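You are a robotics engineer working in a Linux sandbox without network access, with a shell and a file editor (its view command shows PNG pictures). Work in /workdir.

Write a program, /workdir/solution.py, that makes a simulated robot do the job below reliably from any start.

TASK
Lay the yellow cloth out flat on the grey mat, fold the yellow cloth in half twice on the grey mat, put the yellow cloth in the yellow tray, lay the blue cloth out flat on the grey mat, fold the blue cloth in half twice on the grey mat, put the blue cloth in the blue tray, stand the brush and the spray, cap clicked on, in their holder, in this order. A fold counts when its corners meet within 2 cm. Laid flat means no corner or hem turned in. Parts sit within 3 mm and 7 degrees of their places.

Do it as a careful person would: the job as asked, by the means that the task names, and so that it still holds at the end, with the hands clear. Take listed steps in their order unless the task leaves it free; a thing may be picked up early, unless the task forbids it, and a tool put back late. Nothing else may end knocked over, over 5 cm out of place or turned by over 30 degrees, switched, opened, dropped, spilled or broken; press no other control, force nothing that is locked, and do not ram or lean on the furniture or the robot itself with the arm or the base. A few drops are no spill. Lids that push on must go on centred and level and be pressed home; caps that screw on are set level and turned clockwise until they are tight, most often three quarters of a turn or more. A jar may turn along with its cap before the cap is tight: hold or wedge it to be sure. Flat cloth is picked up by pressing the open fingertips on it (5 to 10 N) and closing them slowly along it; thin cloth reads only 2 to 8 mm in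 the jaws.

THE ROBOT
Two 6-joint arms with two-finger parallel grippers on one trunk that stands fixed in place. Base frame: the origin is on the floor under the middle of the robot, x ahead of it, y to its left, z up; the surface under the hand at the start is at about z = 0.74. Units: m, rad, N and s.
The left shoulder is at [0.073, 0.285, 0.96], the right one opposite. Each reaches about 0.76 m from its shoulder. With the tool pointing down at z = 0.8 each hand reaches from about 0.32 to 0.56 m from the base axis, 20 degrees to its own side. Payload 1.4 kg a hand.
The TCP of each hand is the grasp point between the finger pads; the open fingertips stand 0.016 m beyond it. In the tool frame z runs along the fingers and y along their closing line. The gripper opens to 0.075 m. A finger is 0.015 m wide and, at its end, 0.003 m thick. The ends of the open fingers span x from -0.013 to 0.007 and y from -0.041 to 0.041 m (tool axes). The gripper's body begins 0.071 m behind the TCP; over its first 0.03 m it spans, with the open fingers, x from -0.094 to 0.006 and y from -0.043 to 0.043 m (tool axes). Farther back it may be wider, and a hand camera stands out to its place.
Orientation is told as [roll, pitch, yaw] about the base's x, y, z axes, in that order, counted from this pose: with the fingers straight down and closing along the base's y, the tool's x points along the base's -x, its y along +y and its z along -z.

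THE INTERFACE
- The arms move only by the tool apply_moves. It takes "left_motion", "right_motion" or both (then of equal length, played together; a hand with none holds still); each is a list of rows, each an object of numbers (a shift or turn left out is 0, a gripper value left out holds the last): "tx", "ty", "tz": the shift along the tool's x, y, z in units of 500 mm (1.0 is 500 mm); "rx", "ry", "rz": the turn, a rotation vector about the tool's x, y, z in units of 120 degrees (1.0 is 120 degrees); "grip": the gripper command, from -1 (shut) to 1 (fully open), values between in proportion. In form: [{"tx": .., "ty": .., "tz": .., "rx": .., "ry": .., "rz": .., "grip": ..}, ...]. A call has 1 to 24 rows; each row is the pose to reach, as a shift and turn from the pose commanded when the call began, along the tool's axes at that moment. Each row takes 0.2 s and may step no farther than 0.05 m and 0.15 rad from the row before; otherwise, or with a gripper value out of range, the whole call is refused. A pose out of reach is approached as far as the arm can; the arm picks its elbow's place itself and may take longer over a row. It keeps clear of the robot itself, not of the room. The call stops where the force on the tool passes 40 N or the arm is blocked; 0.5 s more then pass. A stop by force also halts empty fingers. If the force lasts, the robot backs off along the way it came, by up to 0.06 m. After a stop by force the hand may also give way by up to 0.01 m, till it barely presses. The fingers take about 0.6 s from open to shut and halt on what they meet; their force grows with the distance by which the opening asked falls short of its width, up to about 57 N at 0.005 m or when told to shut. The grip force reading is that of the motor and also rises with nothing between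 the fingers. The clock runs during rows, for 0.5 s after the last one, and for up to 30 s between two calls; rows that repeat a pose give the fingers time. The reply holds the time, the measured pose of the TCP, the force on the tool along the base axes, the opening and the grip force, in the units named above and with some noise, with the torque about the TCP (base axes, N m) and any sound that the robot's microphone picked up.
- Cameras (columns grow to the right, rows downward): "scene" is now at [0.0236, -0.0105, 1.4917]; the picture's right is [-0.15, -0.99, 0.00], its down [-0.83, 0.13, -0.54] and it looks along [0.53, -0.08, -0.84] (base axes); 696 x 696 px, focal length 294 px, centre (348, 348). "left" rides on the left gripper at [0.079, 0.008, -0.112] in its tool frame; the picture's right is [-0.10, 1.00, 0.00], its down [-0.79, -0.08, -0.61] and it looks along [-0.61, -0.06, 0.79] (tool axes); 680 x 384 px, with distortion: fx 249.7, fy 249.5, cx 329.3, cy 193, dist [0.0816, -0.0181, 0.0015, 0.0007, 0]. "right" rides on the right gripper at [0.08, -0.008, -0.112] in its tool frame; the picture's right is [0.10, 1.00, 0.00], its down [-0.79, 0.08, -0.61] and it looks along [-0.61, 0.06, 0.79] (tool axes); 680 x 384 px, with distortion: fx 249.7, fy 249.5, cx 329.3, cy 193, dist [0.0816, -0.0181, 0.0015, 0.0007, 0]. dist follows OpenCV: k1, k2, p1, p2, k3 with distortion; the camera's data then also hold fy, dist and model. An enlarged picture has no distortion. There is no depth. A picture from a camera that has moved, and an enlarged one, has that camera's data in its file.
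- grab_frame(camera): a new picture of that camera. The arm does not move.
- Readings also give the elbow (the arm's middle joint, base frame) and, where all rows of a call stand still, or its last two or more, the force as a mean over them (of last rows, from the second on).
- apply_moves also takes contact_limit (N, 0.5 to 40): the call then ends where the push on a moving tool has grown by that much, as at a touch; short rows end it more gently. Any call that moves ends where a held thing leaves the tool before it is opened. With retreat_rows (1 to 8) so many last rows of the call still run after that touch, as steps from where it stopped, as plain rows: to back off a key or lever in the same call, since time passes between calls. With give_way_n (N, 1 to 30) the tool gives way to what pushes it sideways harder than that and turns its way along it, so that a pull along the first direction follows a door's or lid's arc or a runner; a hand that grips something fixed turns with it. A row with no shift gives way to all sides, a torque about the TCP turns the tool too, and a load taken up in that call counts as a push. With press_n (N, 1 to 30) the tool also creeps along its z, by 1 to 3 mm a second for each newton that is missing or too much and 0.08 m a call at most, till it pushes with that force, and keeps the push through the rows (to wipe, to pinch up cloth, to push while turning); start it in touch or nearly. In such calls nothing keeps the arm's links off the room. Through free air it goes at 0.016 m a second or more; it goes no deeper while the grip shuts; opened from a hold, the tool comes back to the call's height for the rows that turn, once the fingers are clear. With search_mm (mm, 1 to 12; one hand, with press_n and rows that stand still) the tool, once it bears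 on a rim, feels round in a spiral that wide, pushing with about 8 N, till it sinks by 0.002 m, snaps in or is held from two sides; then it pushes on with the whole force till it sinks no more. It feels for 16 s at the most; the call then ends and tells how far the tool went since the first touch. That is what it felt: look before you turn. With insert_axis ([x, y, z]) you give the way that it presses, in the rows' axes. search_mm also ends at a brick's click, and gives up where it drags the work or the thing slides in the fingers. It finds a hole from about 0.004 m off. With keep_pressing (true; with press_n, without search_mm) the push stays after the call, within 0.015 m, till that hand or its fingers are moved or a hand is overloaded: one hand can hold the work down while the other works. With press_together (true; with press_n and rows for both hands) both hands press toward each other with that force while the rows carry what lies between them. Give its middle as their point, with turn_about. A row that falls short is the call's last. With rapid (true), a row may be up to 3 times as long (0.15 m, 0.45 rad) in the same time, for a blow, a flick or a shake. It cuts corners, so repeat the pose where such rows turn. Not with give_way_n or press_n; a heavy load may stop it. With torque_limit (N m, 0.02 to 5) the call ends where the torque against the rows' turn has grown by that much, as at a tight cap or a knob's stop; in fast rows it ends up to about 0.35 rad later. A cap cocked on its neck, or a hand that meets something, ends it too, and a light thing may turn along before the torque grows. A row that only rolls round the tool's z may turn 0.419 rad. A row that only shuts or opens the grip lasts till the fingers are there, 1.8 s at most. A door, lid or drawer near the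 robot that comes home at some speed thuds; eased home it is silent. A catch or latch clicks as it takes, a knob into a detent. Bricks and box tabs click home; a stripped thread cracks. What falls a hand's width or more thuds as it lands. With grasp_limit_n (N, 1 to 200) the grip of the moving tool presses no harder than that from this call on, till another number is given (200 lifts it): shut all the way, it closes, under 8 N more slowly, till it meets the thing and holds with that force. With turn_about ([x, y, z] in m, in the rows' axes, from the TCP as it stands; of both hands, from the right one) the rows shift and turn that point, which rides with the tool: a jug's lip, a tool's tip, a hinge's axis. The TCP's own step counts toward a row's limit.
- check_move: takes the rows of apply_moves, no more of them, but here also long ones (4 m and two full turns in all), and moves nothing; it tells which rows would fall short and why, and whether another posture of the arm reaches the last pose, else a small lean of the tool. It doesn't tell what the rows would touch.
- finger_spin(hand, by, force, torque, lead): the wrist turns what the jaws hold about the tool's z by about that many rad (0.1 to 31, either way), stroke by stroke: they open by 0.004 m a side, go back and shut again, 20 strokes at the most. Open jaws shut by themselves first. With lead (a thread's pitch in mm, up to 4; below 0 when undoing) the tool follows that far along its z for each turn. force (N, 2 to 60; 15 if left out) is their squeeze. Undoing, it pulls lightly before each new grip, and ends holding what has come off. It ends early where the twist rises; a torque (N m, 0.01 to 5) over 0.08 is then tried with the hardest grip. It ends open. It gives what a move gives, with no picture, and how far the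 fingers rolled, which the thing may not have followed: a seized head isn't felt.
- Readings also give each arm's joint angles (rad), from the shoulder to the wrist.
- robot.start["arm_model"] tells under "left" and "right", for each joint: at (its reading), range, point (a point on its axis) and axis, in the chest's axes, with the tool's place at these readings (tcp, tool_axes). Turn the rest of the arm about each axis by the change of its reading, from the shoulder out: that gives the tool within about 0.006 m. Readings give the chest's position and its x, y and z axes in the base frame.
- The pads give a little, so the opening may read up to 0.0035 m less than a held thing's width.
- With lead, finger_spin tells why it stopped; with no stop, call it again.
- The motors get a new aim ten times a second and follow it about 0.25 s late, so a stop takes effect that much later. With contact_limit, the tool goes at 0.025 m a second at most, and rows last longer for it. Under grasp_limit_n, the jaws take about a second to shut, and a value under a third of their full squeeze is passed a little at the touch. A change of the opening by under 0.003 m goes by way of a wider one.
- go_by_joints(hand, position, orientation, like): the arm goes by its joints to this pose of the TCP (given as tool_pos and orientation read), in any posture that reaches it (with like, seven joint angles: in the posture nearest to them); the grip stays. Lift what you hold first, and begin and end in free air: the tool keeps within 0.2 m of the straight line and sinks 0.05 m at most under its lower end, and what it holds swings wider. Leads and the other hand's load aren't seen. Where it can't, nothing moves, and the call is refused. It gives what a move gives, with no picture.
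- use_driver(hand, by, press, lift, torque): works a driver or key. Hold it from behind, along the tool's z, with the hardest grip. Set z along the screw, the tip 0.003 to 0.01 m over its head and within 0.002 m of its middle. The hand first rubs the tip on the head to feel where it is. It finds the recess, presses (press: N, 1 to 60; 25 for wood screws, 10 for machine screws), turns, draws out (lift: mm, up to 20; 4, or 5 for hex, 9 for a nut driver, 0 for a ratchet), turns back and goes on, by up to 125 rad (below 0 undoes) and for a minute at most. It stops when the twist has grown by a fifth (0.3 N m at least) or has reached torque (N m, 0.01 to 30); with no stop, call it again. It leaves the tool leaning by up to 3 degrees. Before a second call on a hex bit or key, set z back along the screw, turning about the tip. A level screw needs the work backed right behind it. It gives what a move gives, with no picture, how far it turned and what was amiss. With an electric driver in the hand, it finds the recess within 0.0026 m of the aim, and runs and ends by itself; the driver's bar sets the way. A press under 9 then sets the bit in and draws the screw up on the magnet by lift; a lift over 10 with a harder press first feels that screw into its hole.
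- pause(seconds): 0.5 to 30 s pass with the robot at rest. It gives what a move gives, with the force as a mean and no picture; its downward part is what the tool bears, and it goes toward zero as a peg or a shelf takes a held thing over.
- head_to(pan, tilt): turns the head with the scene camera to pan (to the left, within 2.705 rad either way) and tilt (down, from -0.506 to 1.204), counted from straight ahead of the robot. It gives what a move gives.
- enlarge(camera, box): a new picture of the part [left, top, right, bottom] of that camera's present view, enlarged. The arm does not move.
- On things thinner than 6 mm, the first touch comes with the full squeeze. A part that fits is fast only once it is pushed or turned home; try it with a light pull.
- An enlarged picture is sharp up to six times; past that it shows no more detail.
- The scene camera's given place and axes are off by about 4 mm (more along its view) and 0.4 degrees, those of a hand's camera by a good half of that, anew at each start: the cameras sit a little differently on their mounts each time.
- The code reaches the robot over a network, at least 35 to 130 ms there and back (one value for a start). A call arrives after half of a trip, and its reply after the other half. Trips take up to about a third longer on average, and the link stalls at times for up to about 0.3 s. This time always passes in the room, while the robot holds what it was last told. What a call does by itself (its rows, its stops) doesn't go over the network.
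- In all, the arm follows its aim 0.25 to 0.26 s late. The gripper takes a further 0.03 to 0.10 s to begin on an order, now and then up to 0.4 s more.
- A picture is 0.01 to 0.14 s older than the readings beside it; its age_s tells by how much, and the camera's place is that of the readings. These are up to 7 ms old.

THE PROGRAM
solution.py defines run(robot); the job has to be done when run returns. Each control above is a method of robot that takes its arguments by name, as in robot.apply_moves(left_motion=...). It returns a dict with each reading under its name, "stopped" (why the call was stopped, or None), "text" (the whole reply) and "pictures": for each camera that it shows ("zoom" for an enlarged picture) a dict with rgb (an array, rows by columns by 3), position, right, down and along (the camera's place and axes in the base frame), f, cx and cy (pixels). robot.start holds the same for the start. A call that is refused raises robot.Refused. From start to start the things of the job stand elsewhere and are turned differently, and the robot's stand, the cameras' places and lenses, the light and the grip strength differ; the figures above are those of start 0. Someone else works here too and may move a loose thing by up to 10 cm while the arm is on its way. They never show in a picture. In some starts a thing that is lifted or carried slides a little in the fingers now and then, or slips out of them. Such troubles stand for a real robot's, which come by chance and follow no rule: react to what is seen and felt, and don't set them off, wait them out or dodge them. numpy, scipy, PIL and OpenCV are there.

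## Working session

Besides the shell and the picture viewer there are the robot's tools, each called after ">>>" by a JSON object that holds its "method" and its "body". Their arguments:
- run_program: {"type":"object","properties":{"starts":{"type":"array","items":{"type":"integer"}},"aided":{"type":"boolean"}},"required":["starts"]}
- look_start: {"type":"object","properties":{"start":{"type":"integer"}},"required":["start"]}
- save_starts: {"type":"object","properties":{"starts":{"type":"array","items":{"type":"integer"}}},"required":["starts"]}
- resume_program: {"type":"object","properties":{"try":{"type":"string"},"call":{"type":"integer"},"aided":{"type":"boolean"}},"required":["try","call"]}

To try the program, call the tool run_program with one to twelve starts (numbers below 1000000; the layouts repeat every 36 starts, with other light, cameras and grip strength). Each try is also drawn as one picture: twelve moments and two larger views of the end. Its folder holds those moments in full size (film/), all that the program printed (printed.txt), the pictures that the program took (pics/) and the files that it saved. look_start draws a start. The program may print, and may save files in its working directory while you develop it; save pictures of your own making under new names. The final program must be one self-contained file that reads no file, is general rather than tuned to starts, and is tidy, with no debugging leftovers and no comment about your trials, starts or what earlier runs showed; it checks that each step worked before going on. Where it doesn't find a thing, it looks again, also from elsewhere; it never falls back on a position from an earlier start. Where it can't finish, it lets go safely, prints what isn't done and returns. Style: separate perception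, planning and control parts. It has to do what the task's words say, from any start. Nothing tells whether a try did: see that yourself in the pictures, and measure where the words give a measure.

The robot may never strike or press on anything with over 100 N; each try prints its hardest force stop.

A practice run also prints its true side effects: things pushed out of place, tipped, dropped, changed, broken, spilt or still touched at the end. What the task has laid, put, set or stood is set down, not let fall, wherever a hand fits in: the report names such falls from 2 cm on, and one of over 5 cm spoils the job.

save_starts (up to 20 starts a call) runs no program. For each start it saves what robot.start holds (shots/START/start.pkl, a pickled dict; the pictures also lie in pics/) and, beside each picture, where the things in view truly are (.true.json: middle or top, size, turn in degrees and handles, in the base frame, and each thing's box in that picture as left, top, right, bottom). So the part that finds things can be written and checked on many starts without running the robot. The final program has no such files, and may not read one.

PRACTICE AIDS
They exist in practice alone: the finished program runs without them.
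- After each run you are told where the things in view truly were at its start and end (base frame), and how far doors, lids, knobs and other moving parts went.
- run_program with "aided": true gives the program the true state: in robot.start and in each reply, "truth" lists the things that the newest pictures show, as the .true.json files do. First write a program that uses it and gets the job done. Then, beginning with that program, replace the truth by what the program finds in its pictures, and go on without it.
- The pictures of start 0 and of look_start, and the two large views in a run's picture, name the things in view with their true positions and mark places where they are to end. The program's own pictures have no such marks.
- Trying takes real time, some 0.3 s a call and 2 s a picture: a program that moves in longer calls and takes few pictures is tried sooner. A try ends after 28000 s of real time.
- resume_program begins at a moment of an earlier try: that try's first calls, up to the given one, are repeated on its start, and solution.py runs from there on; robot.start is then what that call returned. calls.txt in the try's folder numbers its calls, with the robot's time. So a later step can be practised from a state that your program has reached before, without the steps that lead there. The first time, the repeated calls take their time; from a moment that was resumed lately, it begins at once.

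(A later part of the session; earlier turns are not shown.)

View /tmp/a.png

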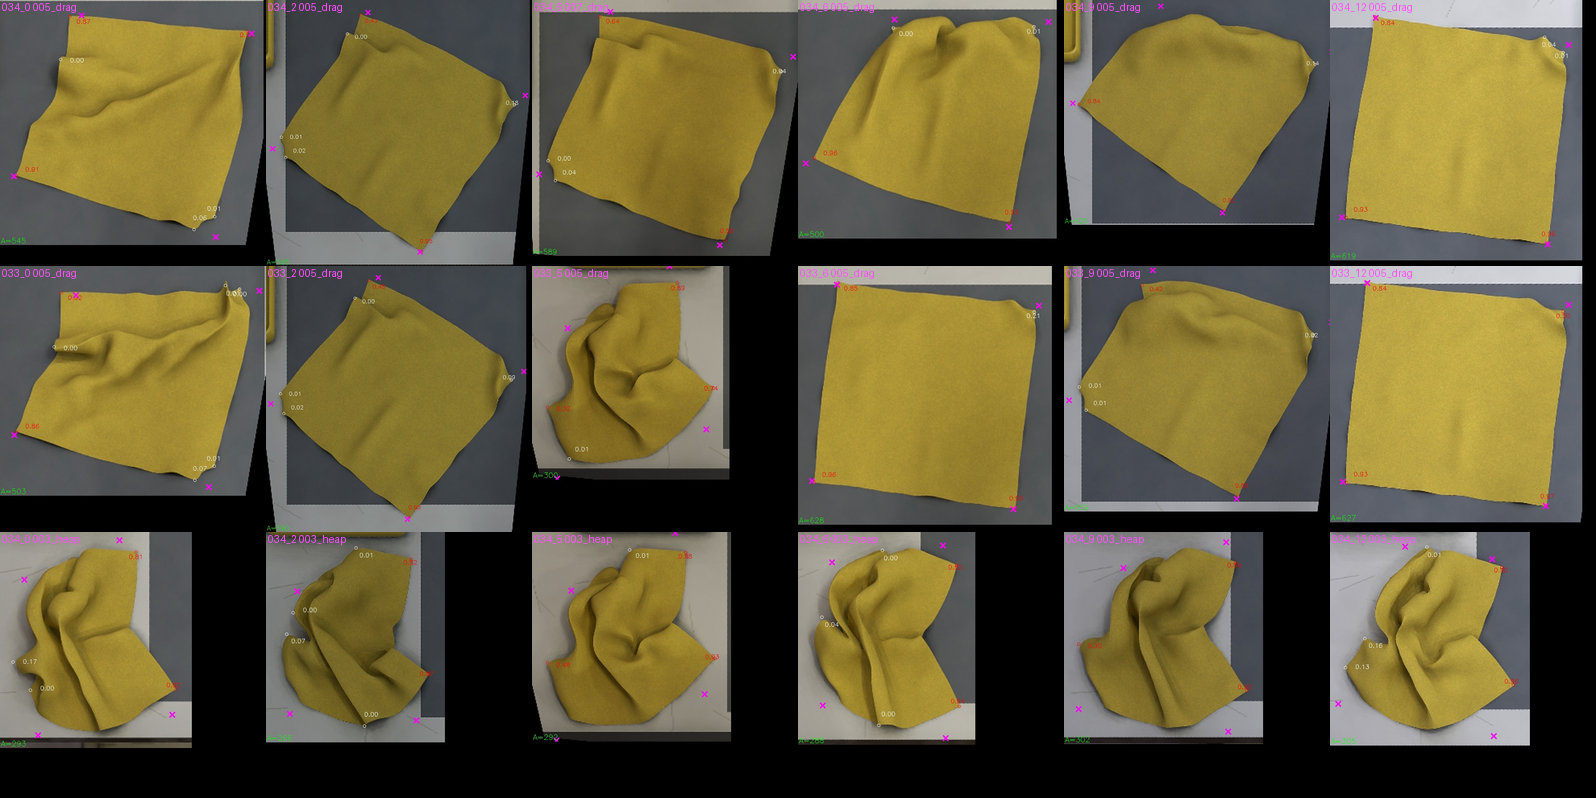

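```bash
cd /workdir; ls; wc -l src/*.py; cat src/50_control.py
```

```text
build.py
cal
dev
kin0.py
pics
runs
shots
solution.py
src
src_bak1
src_bak2
src_bak3
start0
tbl.py
    26 src/00_head.py
   263 src/10_geometry.py
   167 src/20_calib.py
   297 src/30_cloth.py
   203 src/35_items.py
   208 src/40_plan.py
   394 src/45_clothplan.py
   108 src/47_itemplan.py
   273 src/50_control.py
    49 src/60_setup.py
   197 src/70_clothhands.py
   121 src/75_itemhand.py
   236 src/80_clothjob.py
   125 src/85_itemjob.py
  2667 total

# ----------------------------------------------------------------------------
# Control: moves, cameras and touches
# ----------------------------------------------------------------------------

ROW_TIME, MAX_ROWS = 0.2, 24


def grip_value(opening):
    return float(np.clip(2 * opening / FULL_OPENING - 1, -1, 1))


class Motion:
    """Moves the hands between true poses, keeping track of what is commanded."""

    def __init__(self, robot):
        self.robot = robot
        self.reply = robot.start
        self.arms = {hand: Arm(hand) for hand in HANDS}
        self.command = {hand: self.reading(hand) for hand in HANDS}
        self.adrift = dict.fromkeys(HANDS, False)
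        self.opening = {hand: FULL_OPENING if self.width(hand) > 0.07 else self.width(hand) for hand in HANDS}

    def call(self, name, **arguments):
        reply = getattr(self.robot, name)(**arguments)
        if "left_tool_pos" in reply:
            self.reply = reply
        return reply

    def reading(self, hand):
        turn = Rotation.from_euler("xyz", self.reply[hand + "_orientation"]).as_matrix()
        return Pose(np.array(self.reply[hand + "_tool_pos"], float), turn @ POINTING_DOWN)

    def pose(self, hand):
        return self.arms[hand].true_pose(self.reading(hand))

    def width(self, hand):
        return self.reply[hand + "_gripper_width"]

    def force(self, hand):
        return np.array(self.reply[hand + "_force"], float)

    def _rows(self, hand, steps):
        start, rows = self.command[hand], []
        for pose, opening in steps:
            shift = start.R.T @ (pose.p - start.p) / 0.5
            turn = rot_vector(start.R.T @ pose.R) / np.radians(120)
            values = map(float, (*shift, *turn, grip_value(opening)))
            rows.append(dict(zip(("tx", "ty", "tz", "rx", "ry", "rz", "grip"), values)))
        return rows

    def _short_rows(self, rows, scale):
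        """The rows cut up so that none steps too far, each with the number of the row that it came from."""
        last, result = self.command, []
        for number, row in enumerate(rows):
            poses = {hand: self.arms[hand].within_reach(pose) for hand, (pose, _) in row.items()}
            count = 1 + int(max(max(norm(pose.p - last[hand].p) / 0.049, norm(rot_vector(last[hand].R.T @ pose.R)) / 0.147)
                                for hand, pose in poses.items()) / scale)
            result += [(number, {hand: (last[hand].towards(pose, (k + 1) / count), row[hand][1]) for hand, pose in poses.items()})
                       for k in range(count)]
            last = poses
        return result

    def play(self, steps, persist=False, **options):
        """Run rows of (commanded pose, opening) per hand. Returns why they ended early, or None.

        With persist they go on after a row that falls short or in which the jaws come up empty.
        """
        rows = [{hand: way[min(k, len(way) - 1)] for hand, way in steps.items()} for k in range(max(map(len, steps.values())))]
        while rows:
            short = self._short_rows(rows, 3 if options.get("rapid") else 1)
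            numbers, part = zip(*short[:MAX_ROWS])
            reply = self.call("apply_moves", **{hand + "_motion": self._rows(hand, [row[hand] for row in part])
                                                for hand in steps}, **options)
            cut = reply["stopped"] or " ".join(f"{key} {reply[key]}" for key in reply if "out of reach" in key)
            row = re.search(r"row (\d+)", cut)
            done = int(np.clip(int(row.group(1)), 1, len(part))) if row else len(part)
            for hand in steps:
                self.command[hand], self.opening[hand] = part[done - 1][hand]
                if reply["stopped"] or f"{hand} hand" in cut:
                    self.command[hand] = self.reading(hand)
                    self.adrift[hand] |= not reply["stopped"]
            if cut and not (persist and ("out of reach" in cut or "left the tool" in cut)):
                return cut
            rows = rows[numbers[done - 1] + 1:] if cut else [row for _, row in short[MAX_ROWS:]]
        return None

    def resume_command(self, hand):
        """After a row has fallen short, command the present pose anew so that it is known again."""
        if self.adrift[hand]:
            command = self.command[hand]
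            angles = Rotation.from_matrix(command.R @ POINTING_DOWN).as_euler("xyz")
            try:
                self.call("go_by_joints", hand=hand, position=command.p.tolist(), orientation=angles.tolist(),
                          like=list(self.reply[hand + "_joint angles"]))
                self.adrift[hand] = False
            except self.robot.Refused:
                pass

    def steps(self, ways, speed, openings=None, leads=None):
        """Rows through the true poses in ways, all hands passing theirs together."""
        rows = {hand: [] for hand in ways}
        last, passed = dict(self.command), {hand: self.reading(hand) for hand in ways}
        for poses in zip(*ways.values()):
            aims = {hand: self.arms[hand].reading_for(pose) for hand, pose in zip(ways, poses)}
            goal = {hand: aim.led(leads[hand]) if leads else self.arms[hand].overcoming(passed[hand], aim)
                    for hand, aim in aims.items()}
            passed = aims
            count = max(max(norm(goal[hand].p - last[hand].p) / (speed * ROW_TIME),
                            norm(rot_vector(last[hand].R.T @ goal[hand].R)) / 0.14) for hand in ways)
            count = max(1, int(np.ceil(count)))
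            for hand in ways:
                opening = (openings or {}).get(hand, self.opening[hand])
                rows[hand] += [(last[hand].towards(goal[hand], (k + 1) / count), opening) for k in range(count)]
            last.update(goal)
        return rows

    def move(self, ways, speed=0.22, openings=None, leads=None, **options):
        return self.play(self.steps(ways, speed, openings, leads), **options)

    def travel(self, ways, openings=None, **options):
        """Go through these true poses in free air, turning the joints evenly."""
        rows = {hand: [] for hand in ways}
        last = {hand: self.arms[hand].joints(self.command[hand]) for hand in ways}
        for poses in zip(*ways.values()):
            goal = {hand: self.arms[hand].joints(self.arms[hand].reading_for(pose)) for hand, pose in zip(ways, poses)}
            for count in itertools.count(1):
                part = {hand: [self.arms[hand].chain(q)[0] for q in np.linspace(last[hand], goal[hand], count + 1)]
                        for hand in ways}
                if all(norm(b.p - a.p) < 0.06 and norm(rot_vector(a.R.T @ b.R)) < 0.24
                       for way in part.values() for a, b in zip(way, way[1:])):
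                    break
            for hand in ways:
                rows[hand] += [(pose, (openings or {}).get(hand, self.opening[hand])) for pose in part[hand][1:]]
            last = goal
        for hand, way in rows.items():
            (end, opening), before = way.pop(), way[-1][0] if way else self.command[hand]
            way += [(before.towards(end, share), opening) for share in (0.55, 0.85, 1.0, 1.0)]
        return self.play(rows, rapid=True, **options)

    def lead(self, hand):
        """How far the command is ahead of the reading."""
        command, reading = self.command[hand], self.reading(hand)
        return Pose(command.p - reading.p, command.R @ reading.R.T)

    def press(self, poses, force):
        """From just above, press down at these true poses. Returns the leads that keep the push."""
        lags = {hand: self.lead(hand) for hand in poses}
        leads = {hand: lags[hand].led(self.arms[hand].give(pose, -force * UP)) for hand, pose in poses.items()}
        rows = self.steps({hand: [pose] for hand, pose in poses.items()}, 0.1, leads=lags)
        for hand, pose in poses.items():
            touch, opening = rows[hand][-1]
            push = self.arms[hand].reading_for(pose).led(leads[hand])
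            rows[hand] += [(touch, opening), (push, opening)]
        self.play(rows)
        return leads

    def settle(self, goals, reach=0.0015, turn=0.006, tries=4):
        """Push the commands on until the hands, which trail them, stand at these true poses."""
        goals = {hand: self.arms[hand].reading_for(pose) for hand, pose in goals.items()}
        for _ in range(tries):
            steps = {}
            for hand, goal in goals.items():
                arm, now = self.arms[hand], self.reading(hand)
                if norm(goal.tip - now.tip) > reach or norm(rot_vector(goal.R @ now.R.T)) > turn:
                    q, aimed = arm.joints(now), arm.joints(self.command[hand])
                    error = np.clip(arm.joints(goal) - q, -0.03, 0.03)
                    lead = np.sign(error) * np.clip(np.sign(error) * (aimed - q), 0.6 * arm.LAG, 3 * arm.LAG)
                    aim = arm.chain(np.where(abs(error) > min(0.0012, reach), q + error + lead, aimed))[0]
                    steps[hand] = [(aim, self.opening[hand])]
            if not steps:
                return None
            cut = self.play(steps)
            if cut:
                return cut
        return None

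    def grip(self, openings, rows=1, **options):
        """Take the jaws to these openings evenly, with the hands standing still."""
        return self.play({hand: [(self.command[hand], self.opening[hand] + (goal - self.opening[hand]) * (k + 1) / rows)
                                 for k in range(rows)] for hand, goal in openings.items()}, **options)


class Cameras:
    """Takes pictures and gives them their cameras' true poses."""

    def __init__(self, motion):
        self.motion = motion
        self.correction = Pose(np.zeros(3), np.eye(3))
        self.wide, self.head = {}, None

    def _take(self, camera, name, **arguments):
        reply = self.motion.call(name, camera=camera, **arguments)
        view = View(next(iter(reply["pictures"].values())))
        if camera == "scene":
            view.pose = Pose(view.told.p + self.correction.p, self.correction.R @ view.told.R)
        else:
            view.pose = self.motion.arms[camera].true_camera(self.motion.reading(camera), view.told)
        return view

    def whole(self, camera):
        self.wide[camera] = self._take(camera, "grab_frame")
        return self.wide[camera]

    def enlarged(self, camera, box):
        return self._take(camera, "enlarge", box=[int(round(v)) for v in box])

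    def scene(self, places, border=0.0, height=0.0):
        """An enlarged scene picture that holds these places on the table."""
        wide = self.wide["scene"]
        corners = [at(place + border * corner, z) for place in np.atleast_2d(places)
                   for corner in SQUARE for z in (0.0, height)]
        pixels = wide.project(corners)
        size = len(wide.rgb)
        half = float(np.clip(np.ptp(pixels, axis=0).max() / 2, size / 12, size / 2))
        middle = np.clip((pixels.min(0) + pixels.max(0)) / 2, half, size - half)
        return self.enlarged("scene", [*(middle - half), *(middle + half)])

    def glance(self, find):
        """Turn the head this way and that until find(view) gives something, and turn it back."""
        pan, tilt = self.head
        for more_pan, more_tilt in ((0.0, 0.0), (0.4, -0.1), (-0.4, -0.1)):
            self.motion.call("head_to", pan=pan + more_pan, tilt=tilt + more_tilt)
            found = find(self.enlarged("scene", [140, 140, 556, 556]))
            if found:
                break
        self.motion.call("head_to", pan=pan, tilt=tilt)
        return found

    def close_up(self, hand, points):
        """An enlarged picture from a hand that holds these points."""
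        wide = self.whole(hand)
        pixels, size = wide.project(points), np.array(wide.rgb.shape[1::-1])
        half = size / 2 * np.clip((np.ptp(pixels, axis=0) / size).max(), 0.25, 0.7)
        middle = np.clip((pixels.min(0) + pixels.max(0)) / 2, half, size - half)
        return self.enlarged(hand, [*(middle - half), *(middle + half)])


def by_hand(way):
    """A list of poses per hand, from a list of steps that each give every hand's pose."""
    return {hand: [step[hand] for step in way] for hand in way[0]}


class Hands:
    """Takes the hands between their parking places and the work."""

    def __init__(self, motion, cameras, room):
        self.motion, self.cameras, self.room = motion, cameras, room

    def approach(self, poses, openings=None):
        """Whether the hands got from their parking places to these poses."""
        via = self.room.way_in(poses)
        if via is None: DBG(' APPROACH no way')  #DEV
        if via is None or self.motion.travel(by_hand(via + [poses]), openings, persist=True):
            return False
        for hand in poses:
            self.motion.resume_command(hand)
        if any(norm(self.motion.pose(hand).tip - pose.tip) > 0.02 for hand, pose in poses.items()): DBG(' APPROACH off', [((self.motion.pose(hand).tip - pose.tip) * 1e3).round() for hand, pose in poses.items()])  #DEV
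        return all(norm(self.motion.pose(hand).tip - pose.tip) < 0.035 for hand, pose in poses.items())

    def park(self, hands, rise=0.0):
        motion, poses = self.motion, {hand: self.motion.pose(hand) for hand in hands}
        if rise:
            poses = {hand: self.room.raised(hand, pose, rise * UP) or pose.moved(rise * UP) for hand, pose in poses.items()}
            motion.move(by_hand([poses]), speed=0.15, persist=True)
        parked, via = {hand: parking_pose(hand) for hand in hands}, self.room.way_in(poses)
        if via is None and len(hands) > 1:
            for hand in sorted(hands, key=lambda hand: poses[hand].p[0]):
                self.park([hand])
            return
        motion.travel(by_hand((via or []) + [parked]), persist=True)
        for hand in hands:
            motion.resume_command(hand)
```

```bash
cd /workdir; cat src/00_head.py src/10_geometry.py src/40_plan.py
```

```text
"""Fold two cloths into their trays, then stand the brush and the capped spray in their holder.

Parts: geometry and models, perception, planning, control, and the job itself.
Lengths are in metres, in a frame in which the mat lies level at TABLE.
"""
import itertools
import re
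from collections import Counter
from dataclasses import dataclass, replace

import cv2
import numpy as np
from scipy import ndimage
from scipy.optimize import least_squares
from scipy.spatial.transform import Rotation

HANDS = ("left", "right")
SIDE = {"left": 1.0, "right": -1.0}
TABLE = 0.74
MAT_HALF = 0.17
UP = np.array([0.0, 0.0, 1.0])


class Failed(Exception):
    """A step did not work and has no further remedy."""


# ----------------------------------------------------------------------------
# Geometry and models
# ----------------------------------------------------------------------------

POINTING_DOWN = np.diag([-1.0, 1.0, -1.0])
TIP = np.array([0.0, 0.0, 0.016])
FULL_OPENING = 0.075


def mirrored_balls(*rows):
    """Rows of balls (x, y, z, radius in the tool's axes) from a first to a last, on both sides of the hand."""
    return np.vstack([np.linspace(*row) * [1, side, 1, 1] for side in (-1, 1) for row in rows])


FINGER_BALLS = mirrored_balls(([0.0, 0.004, 0.01, 0.006], [-0.025, 0.012, -0.06, 0.021], 5))
HAND_BALLS = mirrored_balls(
    ([-0.092, 0.051, -0.088, 0.012], [0.006, 0.071, -0.088, 0.012], 5),  # body
    ([-0.092, 0.017, -0.088, 0.012], [0.006, 0.024, -0.088, 0.012], 3),
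    ([0.079, 0.004, -0.112, 0.018], [0.0, 0.0, -0.15, 0.011], 4),  # camera
    ([-0.044, 0.0, -0.12, 0.035], [-0.044, 0.0, -0.145, 0.04], 2))  # barrel


def rot(vector):
    return cv2.Rodrigues(np.asarray(vector, float))[0]


def rot_vector(matrix):
    return Rotation.from_matrix(matrix).as_rotvec()


def unit(vector):
    vector = np.asarray(vector, float)
    return vector / max(np.linalg.norm(vector), 1e-12)


def norm(vector):
    return float(np.linalg.norm(vector))


def heading(vector):
    return float(np.arctan2(vector[1], vector[0]))


def along(angle):
    return np.array([np.cos(angle), np.sin(angle)])


def left_of(vector):
    return np.array([-vector[1], vector[0]])


def wrap(angle, period=2 * np.pi):
    return (angle + period / 2) % period - period / 2


def turned(vector, angle):
    return np.asarray(vector, float) @ rot([0, 0, angle])[:2, :2].T


def at(xy, height=0.0):
    """The point that lies so high above the table."""
    return np.array([xy[0], xy[1], TABLE + height])


def tool_axes(yaw, lean=0.0):
    """Fingers down, leaning forward along yaw, with a level closing line."""
    return rot([0, 0, yaw]) @ rot([0, -lean, 0]) @ POINTING_DOWN


@dataclass
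class Pose:
    p: np.ndarray
    R: np.ndarray

    def moved(self, shift):
        return Pose(self.p + shift, self.R)

    def led(self, lead):
        """This pose shifted and turned by a lead that is given in the base's axes."""
        return Pose(self.p + lead.p, lead.R @ self.R)

    def towards(self, other, share):
        turn = rot_vector(self.R.T @ other.R)
        return Pose(self.p + share * (other.p - self.p), self.R @ rot(share * turn))

    @property
    def tip(self):
        return self.p + self.R @ TIP


def tip_pose(point, axes):
    """The tool pose that has the fingertips at this point."""
    return Pose(np.asarray(point, float) - axes @ TIP, axes)


class Arm:
    """Kinematics of one arm, and the errors between its readings and its true pose."""

    UPPER, FORE, DROP = 0.264, np.array([0.245, 0.0, 0.06]), 0.074
    WRIST_TO_TCP = np.array([0.044, 0.0, 0.1664])
    LOW = np.array([-2.583, -1.535, 0.66, -1.535, 0.035, -2.059])
    HIGH = np.array([3.019, 2.059, 2.95, 1.535, 3.106, 2.059])
    RESERVE = np.array([0.0, 0.0, 0.07, 0.0, 0.0, 0.0])  # a nearly straight elbow gains little reach

    STIFFNESS = np.array([70.0, 70.0, 70.0, 14.0, 12.0, 10.0])
    LAG = np.array([0.0037, 0.011, 0.008, 0.005, 0.006, 0.0065])  # by which friction keeps a joint behind its aim

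    def __init__(self, hand):
        self.side = SIDE[hand]
        self.base = np.array([0.06, 0.3 * self.side, 0.96])
        self.errors = np.zeros(18)  # joints, base turn, base shift, camera turn, camera shift

    def chain(self, q):
        """Tool pose and the joints' places for these joint angles."""
        R = rot([0, 0, -self.side * q[0]])
        shoulder = self.base + R @ [0.02, 0, 0]
        R = R @ rot([0, q[1], 0])
        elbow = shoulder + R @ [0, 0, self.UPPER]
        R = R @ rot([0, q[2] - np.pi / 2, 0])
        forearm_end = elbow + R @ self.FORE
        R = R @ rot([0, q[3] - np.pi / 2, 0])
        wrist = forearm_end + R @ [0, 0, -self.DROP]
        R = R @ rot([self.side * (q[4] - np.pi / 2), 0, 0]) @ rot([0, 0, self.side * q[5]]) @ POINTING_DOWN
        return Pose(wrist + R @ self.WRIST_TO_TCP, R), np.array([shoulder, elbow, forearm_end, wrist])

    def joints(self, pose):
        """Joint angles for a pose; the arm is stretched out toward one beyond its length."""
        wrist = pose.p - pose.R @ self.WRIST_TO_TCP - self.base
        azimuth = heading(wrist)
        M = rot([0, 0, -azimuth]) @ pose.R @ POINTING_DOWN
        pitch, sway, roll = np.arctan2(M[0, 2], M[2, 2]), -np.arcsin(M[1, 2]), np.arctan2(M[1, 0], M[1, 1])
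        r = norm(wrist[:2]) - 0.02 + self.DROP * np.sin(pitch)
        z = wrist[2] + self.DROP * np.cos(pitch)
        upper, fore, span = self.UPPER, norm(self.FORE), np.hypot(r, z)
        span = float(np.clip(span, upper - fore + 1e-6, upper + fore - 1e-6))
        q2 = np.pi / 2 - np.arctan2(z, r) - np.arccos((upper ** 2 + span ** 2 - fore ** 2) / (2 * upper * span))
        q3 = np.arccos((span ** 2 - upper ** 2 - fore ** 2) / (2 * upper * fore)) + np.arctan2(self.FORE[2], self.FORE[0])
        return np.array([-self.side * azimuth, q2, q3, pitch - q2 - q3 + np.pi,
                         np.pi / 2 + self.side * sway, self.side * roll])

    def margin(self, pose):
        """How far (rad) the nearest joint is from its end; negative out of reach."""
        q = self.joints(pose) - self.errors[:6]
        return float(min((q - self.LOW - self.RESERVE).min(), (self.HIGH - q).min()))

    def within_reach(self, pose):
        return self.chain(np.clip(self.joints(pose), self.LOW + 0.01, self.HIGH - 0.01))[0]

    def overcoming(self, start, goal):
        """The command that takes the tool from start to goal against the joints' friction."""
        q = self.joints(goal)
        change = q - self.joints(goal.towards(start, min(1.0, 0.03 / (norm(goal.p - start.p) + 1e-6))))
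        return self.chain(q + 0.75 * self.LAG * np.clip(change / 0.003, -1, 1))[0]

    def _offset(self, pose, change):
        """The pose that the arm takes when its joints turn on by so much."""
        q = self.joints(pose)
        turned = self.chain(q + change)[0]
        return Pose(pose.p + turned.p - self.chain(q)[0].p, turned.R)

    def give(self, pose, force):
        """How far the command must lead the tool for the soft joints to push with this force."""
        q = self.joints(pose)
        here = self.chain(q)[0]
        levers = np.array([self.chain(q + step)[0].p - here.p for step in 1e-5 * np.eye(6)]) / 1e-5
        ahead = self.chain(q + levers @ force / self.STIFFNESS)[0]
        return Pose(ahead.p - here.p, ahead.R @ here.R.T)

    def balls(self, pose, opening=0.04):
        """Middles and radii of balls that stand for the fingers, the hand and the forearm."""
        _, elbow, forearm_end, wrist = self.chain(self.joints(pose))[1]
        arm = [[*wrist, 0.05], [*(wrist + forearm_end) / 2, 0.063], [*forearm_end, 0.062],
               *([*(forearm_end + share * (elbow - forearm_end)), 0.045] for share in (0.2, 0.4, 0.6, 0.8, 1.0))]
        hand = np.vstack([FINGER_BALLS + np.sign(FINGER_BALLS) * [0, opening / 2, 0, 0], HAND_BALLS])
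        return np.vstack([np.c_[pose.p + hand[:, :3] @ pose.R.T, hand[:, 3]], arm])

    def true_pose(self, reading, errors=None):
        errors = self.errors if errors is None else errors
        pose = self._offset(reading, errors[:6])
        turn = rot(errors[6:9])
        return Pose(self.base + errors[9:12] + turn @ (pose.p - self.base), turn @ pose.R)

    def reading_for(self, pose):
        """The reading at which the tool truly has this pose."""
        turn = rot(self.errors[6:9]).T
        pose = Pose(self.base + turn @ (pose.p - self.base - self.errors[9:12]), turn @ pose.R)
        return self._offset(pose, -self.errors[:6])

    def true_camera(self, reading, camera, errors=None):
        """The hand camera's true pose, from the tool's reading and the camera's told pose."""
        errors = self.errors if errors is None else errors
        tool = self.true_pose(reading, errors)
        place = reading.R.T @ (camera.p - reading.p) + errors[15:18]
        return Pose(tool.p + tool.R @ place, tool.R @ rot(errors[12:15]) @ reading.R.T @ camera.R)


def clearance(balls, others):
    return float((np.linalg.norm(balls[:, None, :3] - others[:, :3], axis=-1) - balls[:, 3:] - others[:, 3]).min())


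class View:
    """A picture with its camera."""

    def __init__(self, picture):
        self.rgb = np.asarray(picture["rgb"])
        self.told = Pose(np.array(picture["position"], float),
                         Rotation.from_matrix(np.stack([picture[k] for k in ("right", "down", "along")], 1)).as_matrix())
        self.pose = self.told
        self.focal = np.array([picture["f"], picture.get("fy", picture["f"])], float)
        self.centre = np.array([picture["cx"], picture["cy"]], float)
        self.dist = np.array(picture.get("dist", np.zeros(5)), float)

    def project(self, points, pose=None):
        pose = pose or self.pose
        local = (np.asarray(points, float) - pose.p) @ pose.R
        depth = np.maximum(local[..., 2], 1e-3)
        x, y = local[..., 0] / depth, local[..., 1] / depth
        if self.dist.any():
            k1, k2, p1, p2 = self.dist[:4]
            r2 = np.minimum(x * x + y * y, 3.0)
            gain = 1 + k1 * r2 + k2 * r2 * r2
            x, y = (x * gain + 2 * p1 * x * y + p2 * (r2 + 2 * x * x),
                    y * gain + 2 * p2 * x * y + p1 * (r2 + 2 * y * y))
        return np.stack([x, y], -1) * self.focal + self.centre

    def rays(self, pixels):
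        flat = (np.asarray(pixels, float).reshape(-1, 1, 2) - self.centre) / self.focal
        flat = cv2.undistortPoints(flat, np.eye(3), self.dist).reshape(-1, 2)
        return (np.c_[flat, np.ones(len(flat))] @ self.pose.R.T).reshape(np.shape(pixels)[:-1] + (3,))

    def on_level(self, pixels, height=0.0):
        """Where these pixels' rays meet the level so high above the table."""
        rays = self.rays(pixels)
        return self.pose.p + rays * ((TABLE + height - self.pose.p[2]) / rays[..., 2:])

    def sample(self, image, points):
        pixels = self.project(points).astype(np.float32)
        return cv2.remap(image, pixels[..., 0], pixels[..., 1], cv2.INTER_LINEAR)


class Grid:
    """A raster over the table, seen from above with the far side at the top."""

    def __init__(self, middle, half, step):
        self.step = step
        self.shape = tuple(int(round(2 * h / step)) + 1 for h in np.broadcast_to(half, 2))
        self.origin = np.asarray(middle, float)[:2] + (np.array(self.shape) - 1) / 2 * step

    def place(self, pixels):
        return self.origin - np.asarray(pixels, float)[..., ::-1] * self.step

    def pixel(self, places):
        return ((self.origin - np.asarray(places, float)[..., :2]) / self.step)[..., ::-1]

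    def points(self, height=0.0):
        rows, columns = np.indices(self.shape)
        return np.dstack([self.place(np.dstack([columns, rows])), np.full(self.shape, TABLE + height)])

    def look_up(self, image, places):
        pixels = self.pixel(places)
        return ndimage.map_coordinates(image.astype(np.float32), [pixels[..., 1], pixels[..., 0]], order=1)

# ----------------------------------------------------------------------------
# Planning: the room, and hand poses in it
# ----------------------------------------------------------------------------

JOINT_MARGIN, ARM_GAP, ROOM_GAP = 0.12, 0.02, 0.012
AIR_GAP = 0.032  # between hands that carry the cloth
MOST_LEAN, MOST_ROLL = 0.7, 0.62
PINCH_OPENING, NARROW_OPENING = 0.05, 0.042


class Room:
    """Both arms and what they must keep clear of."""

    PLATE = np.array([0.203, 0.447, 0.008])  # the plate under the arms: front edge, half width, half thickness
    PLATE_HEIGHT, ARM_FOOT = 0.88, 0.07
    LEFT_LIMIT = 0.475  # of the work space, from the mat's middle

    def __init__(self, arms, mat):
        self.arms, self.mat = arms, mat
        self.things, self.trays = {}, {}

    def gap(self, hand, pose, opening=PINCH_OPENING, ignore=()):
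        """The least room between this arm and anything but the other arm."""
        arm = self.arms[hand]
        balls = arm.balls(pose, opening)
        x, y, z, radius = balls.T
        beyond = np.maximum(np.c_[x, abs(y), abs(z - self.PLATE_HEIGHT)] - self.PLATE, 0)
        foot = np.hypot(np.hypot(x - arm.base[0], y - arm.base[1]), np.maximum(z - 1.0, 0)) - self.ARM_FOOT
        gaps = [(np.linalg.norm(beyond, axis=1) - radius).min(), (foot - radius).min(),
                (self.mat.middle[1] + self.LEFT_LIMIT - y - radius).min(),
                (z - radius - TABLE)[len(FINGER_BALLS):].min()]
        low = balls[z - radius < TABLE + 0.12]
        return min(gaps + [clearance(low, thing) for name, thing in self.things.items() if name not in ignore and len(low)])

    def allows(self, hand, *poses, least=ROOM_GAP, **options):
        return all(self.arms[hand].margin(pose) > JOINT_MARGIN and self.gap(hand, pose, **options) > least
                   for pose in poses)

    def arm_balls(self, hand, pose, opening=PINCH_OPENING):
        """The arm where it truly is, and where the robot takes it to be."""
        arm = self.arms[hand]
        both = np.array([arm.balls(pose, opening), arm.balls(arm.reading_for(pose), opening)])
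        both[:, len(FINGER_BALLS) + len(HAND_BALLS):, 3] += 0.007
        return both

    def apart(self, poses, least=ARM_GAP):
        return len(poses) < 2 or min(map(clearance, *(self.arm_balls(hand, poses[hand]) for hand in HANDS))) > least

    def swing_is_free(self, starts, ends):
        """Whether the arms can turn their joints evenly from these poses to those."""
        joints = {hand: np.linspace(self.arms[hand].joints(starts[hand]), self.arms[hand].joints(ends[hand]), 14)
                  for hand in ends}
        for k in range(12, 0, -1):
            poses = {hand: self.arms[hand].chain(joints[hand][k])[0] for hand in ends}
            if not self.apart(poses, 0.01) or any(self.gap(hand, pose) < 0.006 for hand, pose in poses.items()):
                return False
        return True

    def way_in(self, poses):
        """Poses to pass between the parking places and these, or None."""
        parked = {hand: parking_pose(hand) for hand in poses}
        if self.swing_is_free(parked, poses):
            return []
        for rise, aside, ahead in itertools.product((0.07, 0.14, 0.2), (0.0, 0.05), (0.0, 0.05)):
            via = {hand: self.raised(hand, pose, [ahead, SIDE[hand] * aside, rise]) for hand, pose in poses.items()}
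            if all(via.values()) and self.swing_is_free(via, poses) and self.swing_is_free(parked, via):
                return [via]
        return None

    def raised(self, hand, pose, shift, **options):
        """The fingertips shifted so, with the hand tilted outward as far as the arm needs; or None."""
        outward = unit(pose.p[:2] - self.arms[hand].base[:2])
        poses = (tip_pose(pose.tip + shift, tilted(tilt * outward) @ pose.R) for tilt in np.arange(0, 0.9, 0.05))
        return next((pose for pose in poses if self.allows(hand, pose, **options)), None)


def rim_balls(tray):
    return np.array([[*at(place, TRAY_RIM - 0.002), -0.003] for place in resampled(tray.place(SQUARE * TRAY_HALF), 0.012)])


def column_balls(place, radius, height):
    return np.array([[*at(place, z), radius] for z in np.arange(height - radius / 2, 0, -radius)])


def parking_pose(hand):
    return Pose(np.array([0.33, 0.29 if hand == "left" else -0.34, 1.14]), tool_axes(0.0, 0.75))


def tilted(tilt):
    """The turn that makes downward fingers point toward tilt, by the angle that is its length."""
    return rot(np.r_[-left_of(tilt), 0.0])


@dataclass
class Pinch:
    """Where and how a hand sets its open fingertips on the table."""
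    place: np.ndarray
    yaw: float
    lean: float
    opening: float = PINCH_OPENING
    anchor: float = 0.0  # 1 or -1: the finger on that side of the tool's y stays put as the jaws close
    roll: float = 0.0  # lifts the finger on the tool's +y side

    def pose(self, height=0.0, width=None):
        """The hand's pose, so high above the table, when the jaws have closed to this width."""
        width = self.opening if width is None else width
        place = self.place + (self.opening - width) / 2 * self.drift
        axes = rot(np.r_[self.roll * along(self.yaw), 0.0]) @ tool_axes(self.yaw, self.lean)
        return tip_pose(at(place, height + 0.005 * abs(np.sin(self.lean)) + width / 2 * abs(np.sin(self.roll))), axes)

    @property
    def drift(self):
        """The way that the hand goes as the jaws close."""
        return self.anchor * left_of(along(self.yaw))

    def undone(self, shut):
        """The pinch that smooths this one out from jaws that stand shut at this place, drawing the cloth taut."""
        opening = self.opening + 0.004
        return replace(self, place=shut - (0.008 + opening / 2) * self.drift, opening=opening)


@dataclass
class Hold:
    """Where a hand holds cloth in the air; tilt is the level direction of its fingers, times the angle."""
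    point: np.ndarray
    yaw: float
    tilt: np.ndarray

    def pose(self):
        return tip_pose(self.point, tilted(self.tilt) @ tool_axes(self.yaw))


def azimuth(room, hand, place):
    return heading(place[:2] - room.arms[hand].base[:2])


def own_turn(room, hand, place, yaw):
    """The same direction, counted within half a turn of the arm's own."""
    return azimuth(room, hand, place) + wrap(yaw - azimuth(room, hand, place))


def reachable_hold(room, hand, point, yaw, tilt=(0.0, 0.0)):
    """The hold nearest to the wished one that the arm can take, or None."""
    bearing = azimuth(room, hand, point)
    yaw = float(np.clip(yaw, bearing - 1.8, bearing + 1.8))
    for more in sorted(np.arange(-0.6, 1.3, 0.1), key=abs):
        hold = Hold(point, yaw, np.asarray(tilt) + more * along(bearing))
        if room.allows(hand, hold.pose()):
            return hold
    return None


def pair_of_holds(room, points, yaws, tilts):
    """Holds for both hands near the wished tilts, but leaning apart as far as it takes; or None."""
    line = unit(points["left"][:2] - points["right"][:2])
    spreads = [spread * line for spread in np.arange(0.0, 0.9, 0.15)] + [np.array([0.0, spread]) for spread in (0.2, 0.4, 0.6)]
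    for spread, outward in sorted(itertools.product(spreads, (0.0, 0.3, 0.6)), key=lambda pair: norm(np.r_[pair])):
        holds = {}
        for hand in HANDS:
            tilt = tilts[hand] - SIDE[hand] * spread + outward * along(azimuth(room, hand, points[hand]))
            tilt = (tilt @ line) * line + np.clip(tilt @ left_of(line), -MOST_ROLL, MOST_ROLL) * left_of(line)
            holds[hand] = reachable_hold(room, hand, points[hand], yaws[hand], tilt)
        if all(holds.values()) and room.apart({hand: hold.pose() for hand, hold in holds.items()}, AIR_GAP):
            return holds
        if not all(holds.values()) and not spread.any():
            break
    return None


def leaning_pinches(room, hand, places, yaw, **options):
    """For each lean at which the hand can set its fingertips down at all these places, those pinches; best first."""
    leans = sorted(np.arange(-0.4, MOST_LEAN + 0.01, 0.1), key=lambda lean: abs(lean - 0.12))
    rows = ([Pinch(place, own_turn(room, hand, places[0], yaw), lean, **options) for place in places] for lean in leans)
    return [row for row in rows if room.allows(hand, *(pinch.pose() for pinch in row), row[-1].pose(0.04))]


def pinch_place(cloth, target, yaw, opening=PINCH_OPENING, inset=0.002):
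    """The place nearest to the target at which both fingertips stand on the cloth, or None."""
    places = Grid(target, 0.05, 0.002).points()[..., :2].reshape(-1, 2)
    feet = turned(SQUARE * [0.005, opening / 2 + 0.002], yaw)
    places = places[cloth.grid.look_up(cloth.depth, places[:, None] + feet).min(1) >= inset]
    return places[np.linalg.norm(places - target, axis=1).argmin()] if len(places) else None


def pinch_options(room, hand, cloth, target, yaws, yaw_cost, opening=PINCH_OPENING):
    """The pinches near a point of the cloth that the hand can take, each with its cost, the cheapest first."""
    options = []
    for yaw in yaws:
        place = pinch_place(cloth, target, yaw, opening)
        for pinch, in [] if place is None else leaning_pinches(room, hand, [place], yaw, opening=opening):
            options.append((yaw_cost(pinch.yaw) + 2 * (pinch.lean - 0.1) ** 2 + 20 * norm(place - target), pinch))
    return sorted(options, key=lambda option: option[0])


def pair_of_pinches(room, options, most=40):
    """The cheapest pair among both hands' options that the arms can get to, and its cost; or None."""
    balls = {hand: [room.arm_balls(hand, pinch.pose(), pinch.opening) for _, pinch in options[hand][:most]] for hand in HANDS}
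    pairs = sorted(itertools.product(*(range(len(balls[hand])) for hand in HANDS)),
                   key=lambda pair: options["left"][pair[0]][0] + options["right"][pair[1]][0])
    apart = ((left, right) for left, right in pairs
             if all(clearance(*both) > ARM_GAP for both in zip(balls["left"][left], balls["right"][right])))
    for left, right in itertools.islice(apart, 6):
        chosen = {"left": options["left"][left], "right": options["right"][right]}
        if room.way_in({hand: pinch.pose(0.04) for hand, (_, pinch) in chosen.items()}) is not None:
            return sum(cost for cost, _ in chosen.values()), {hand: pinch for hand, (_, pinch) in chosen.items()}
    return None
```

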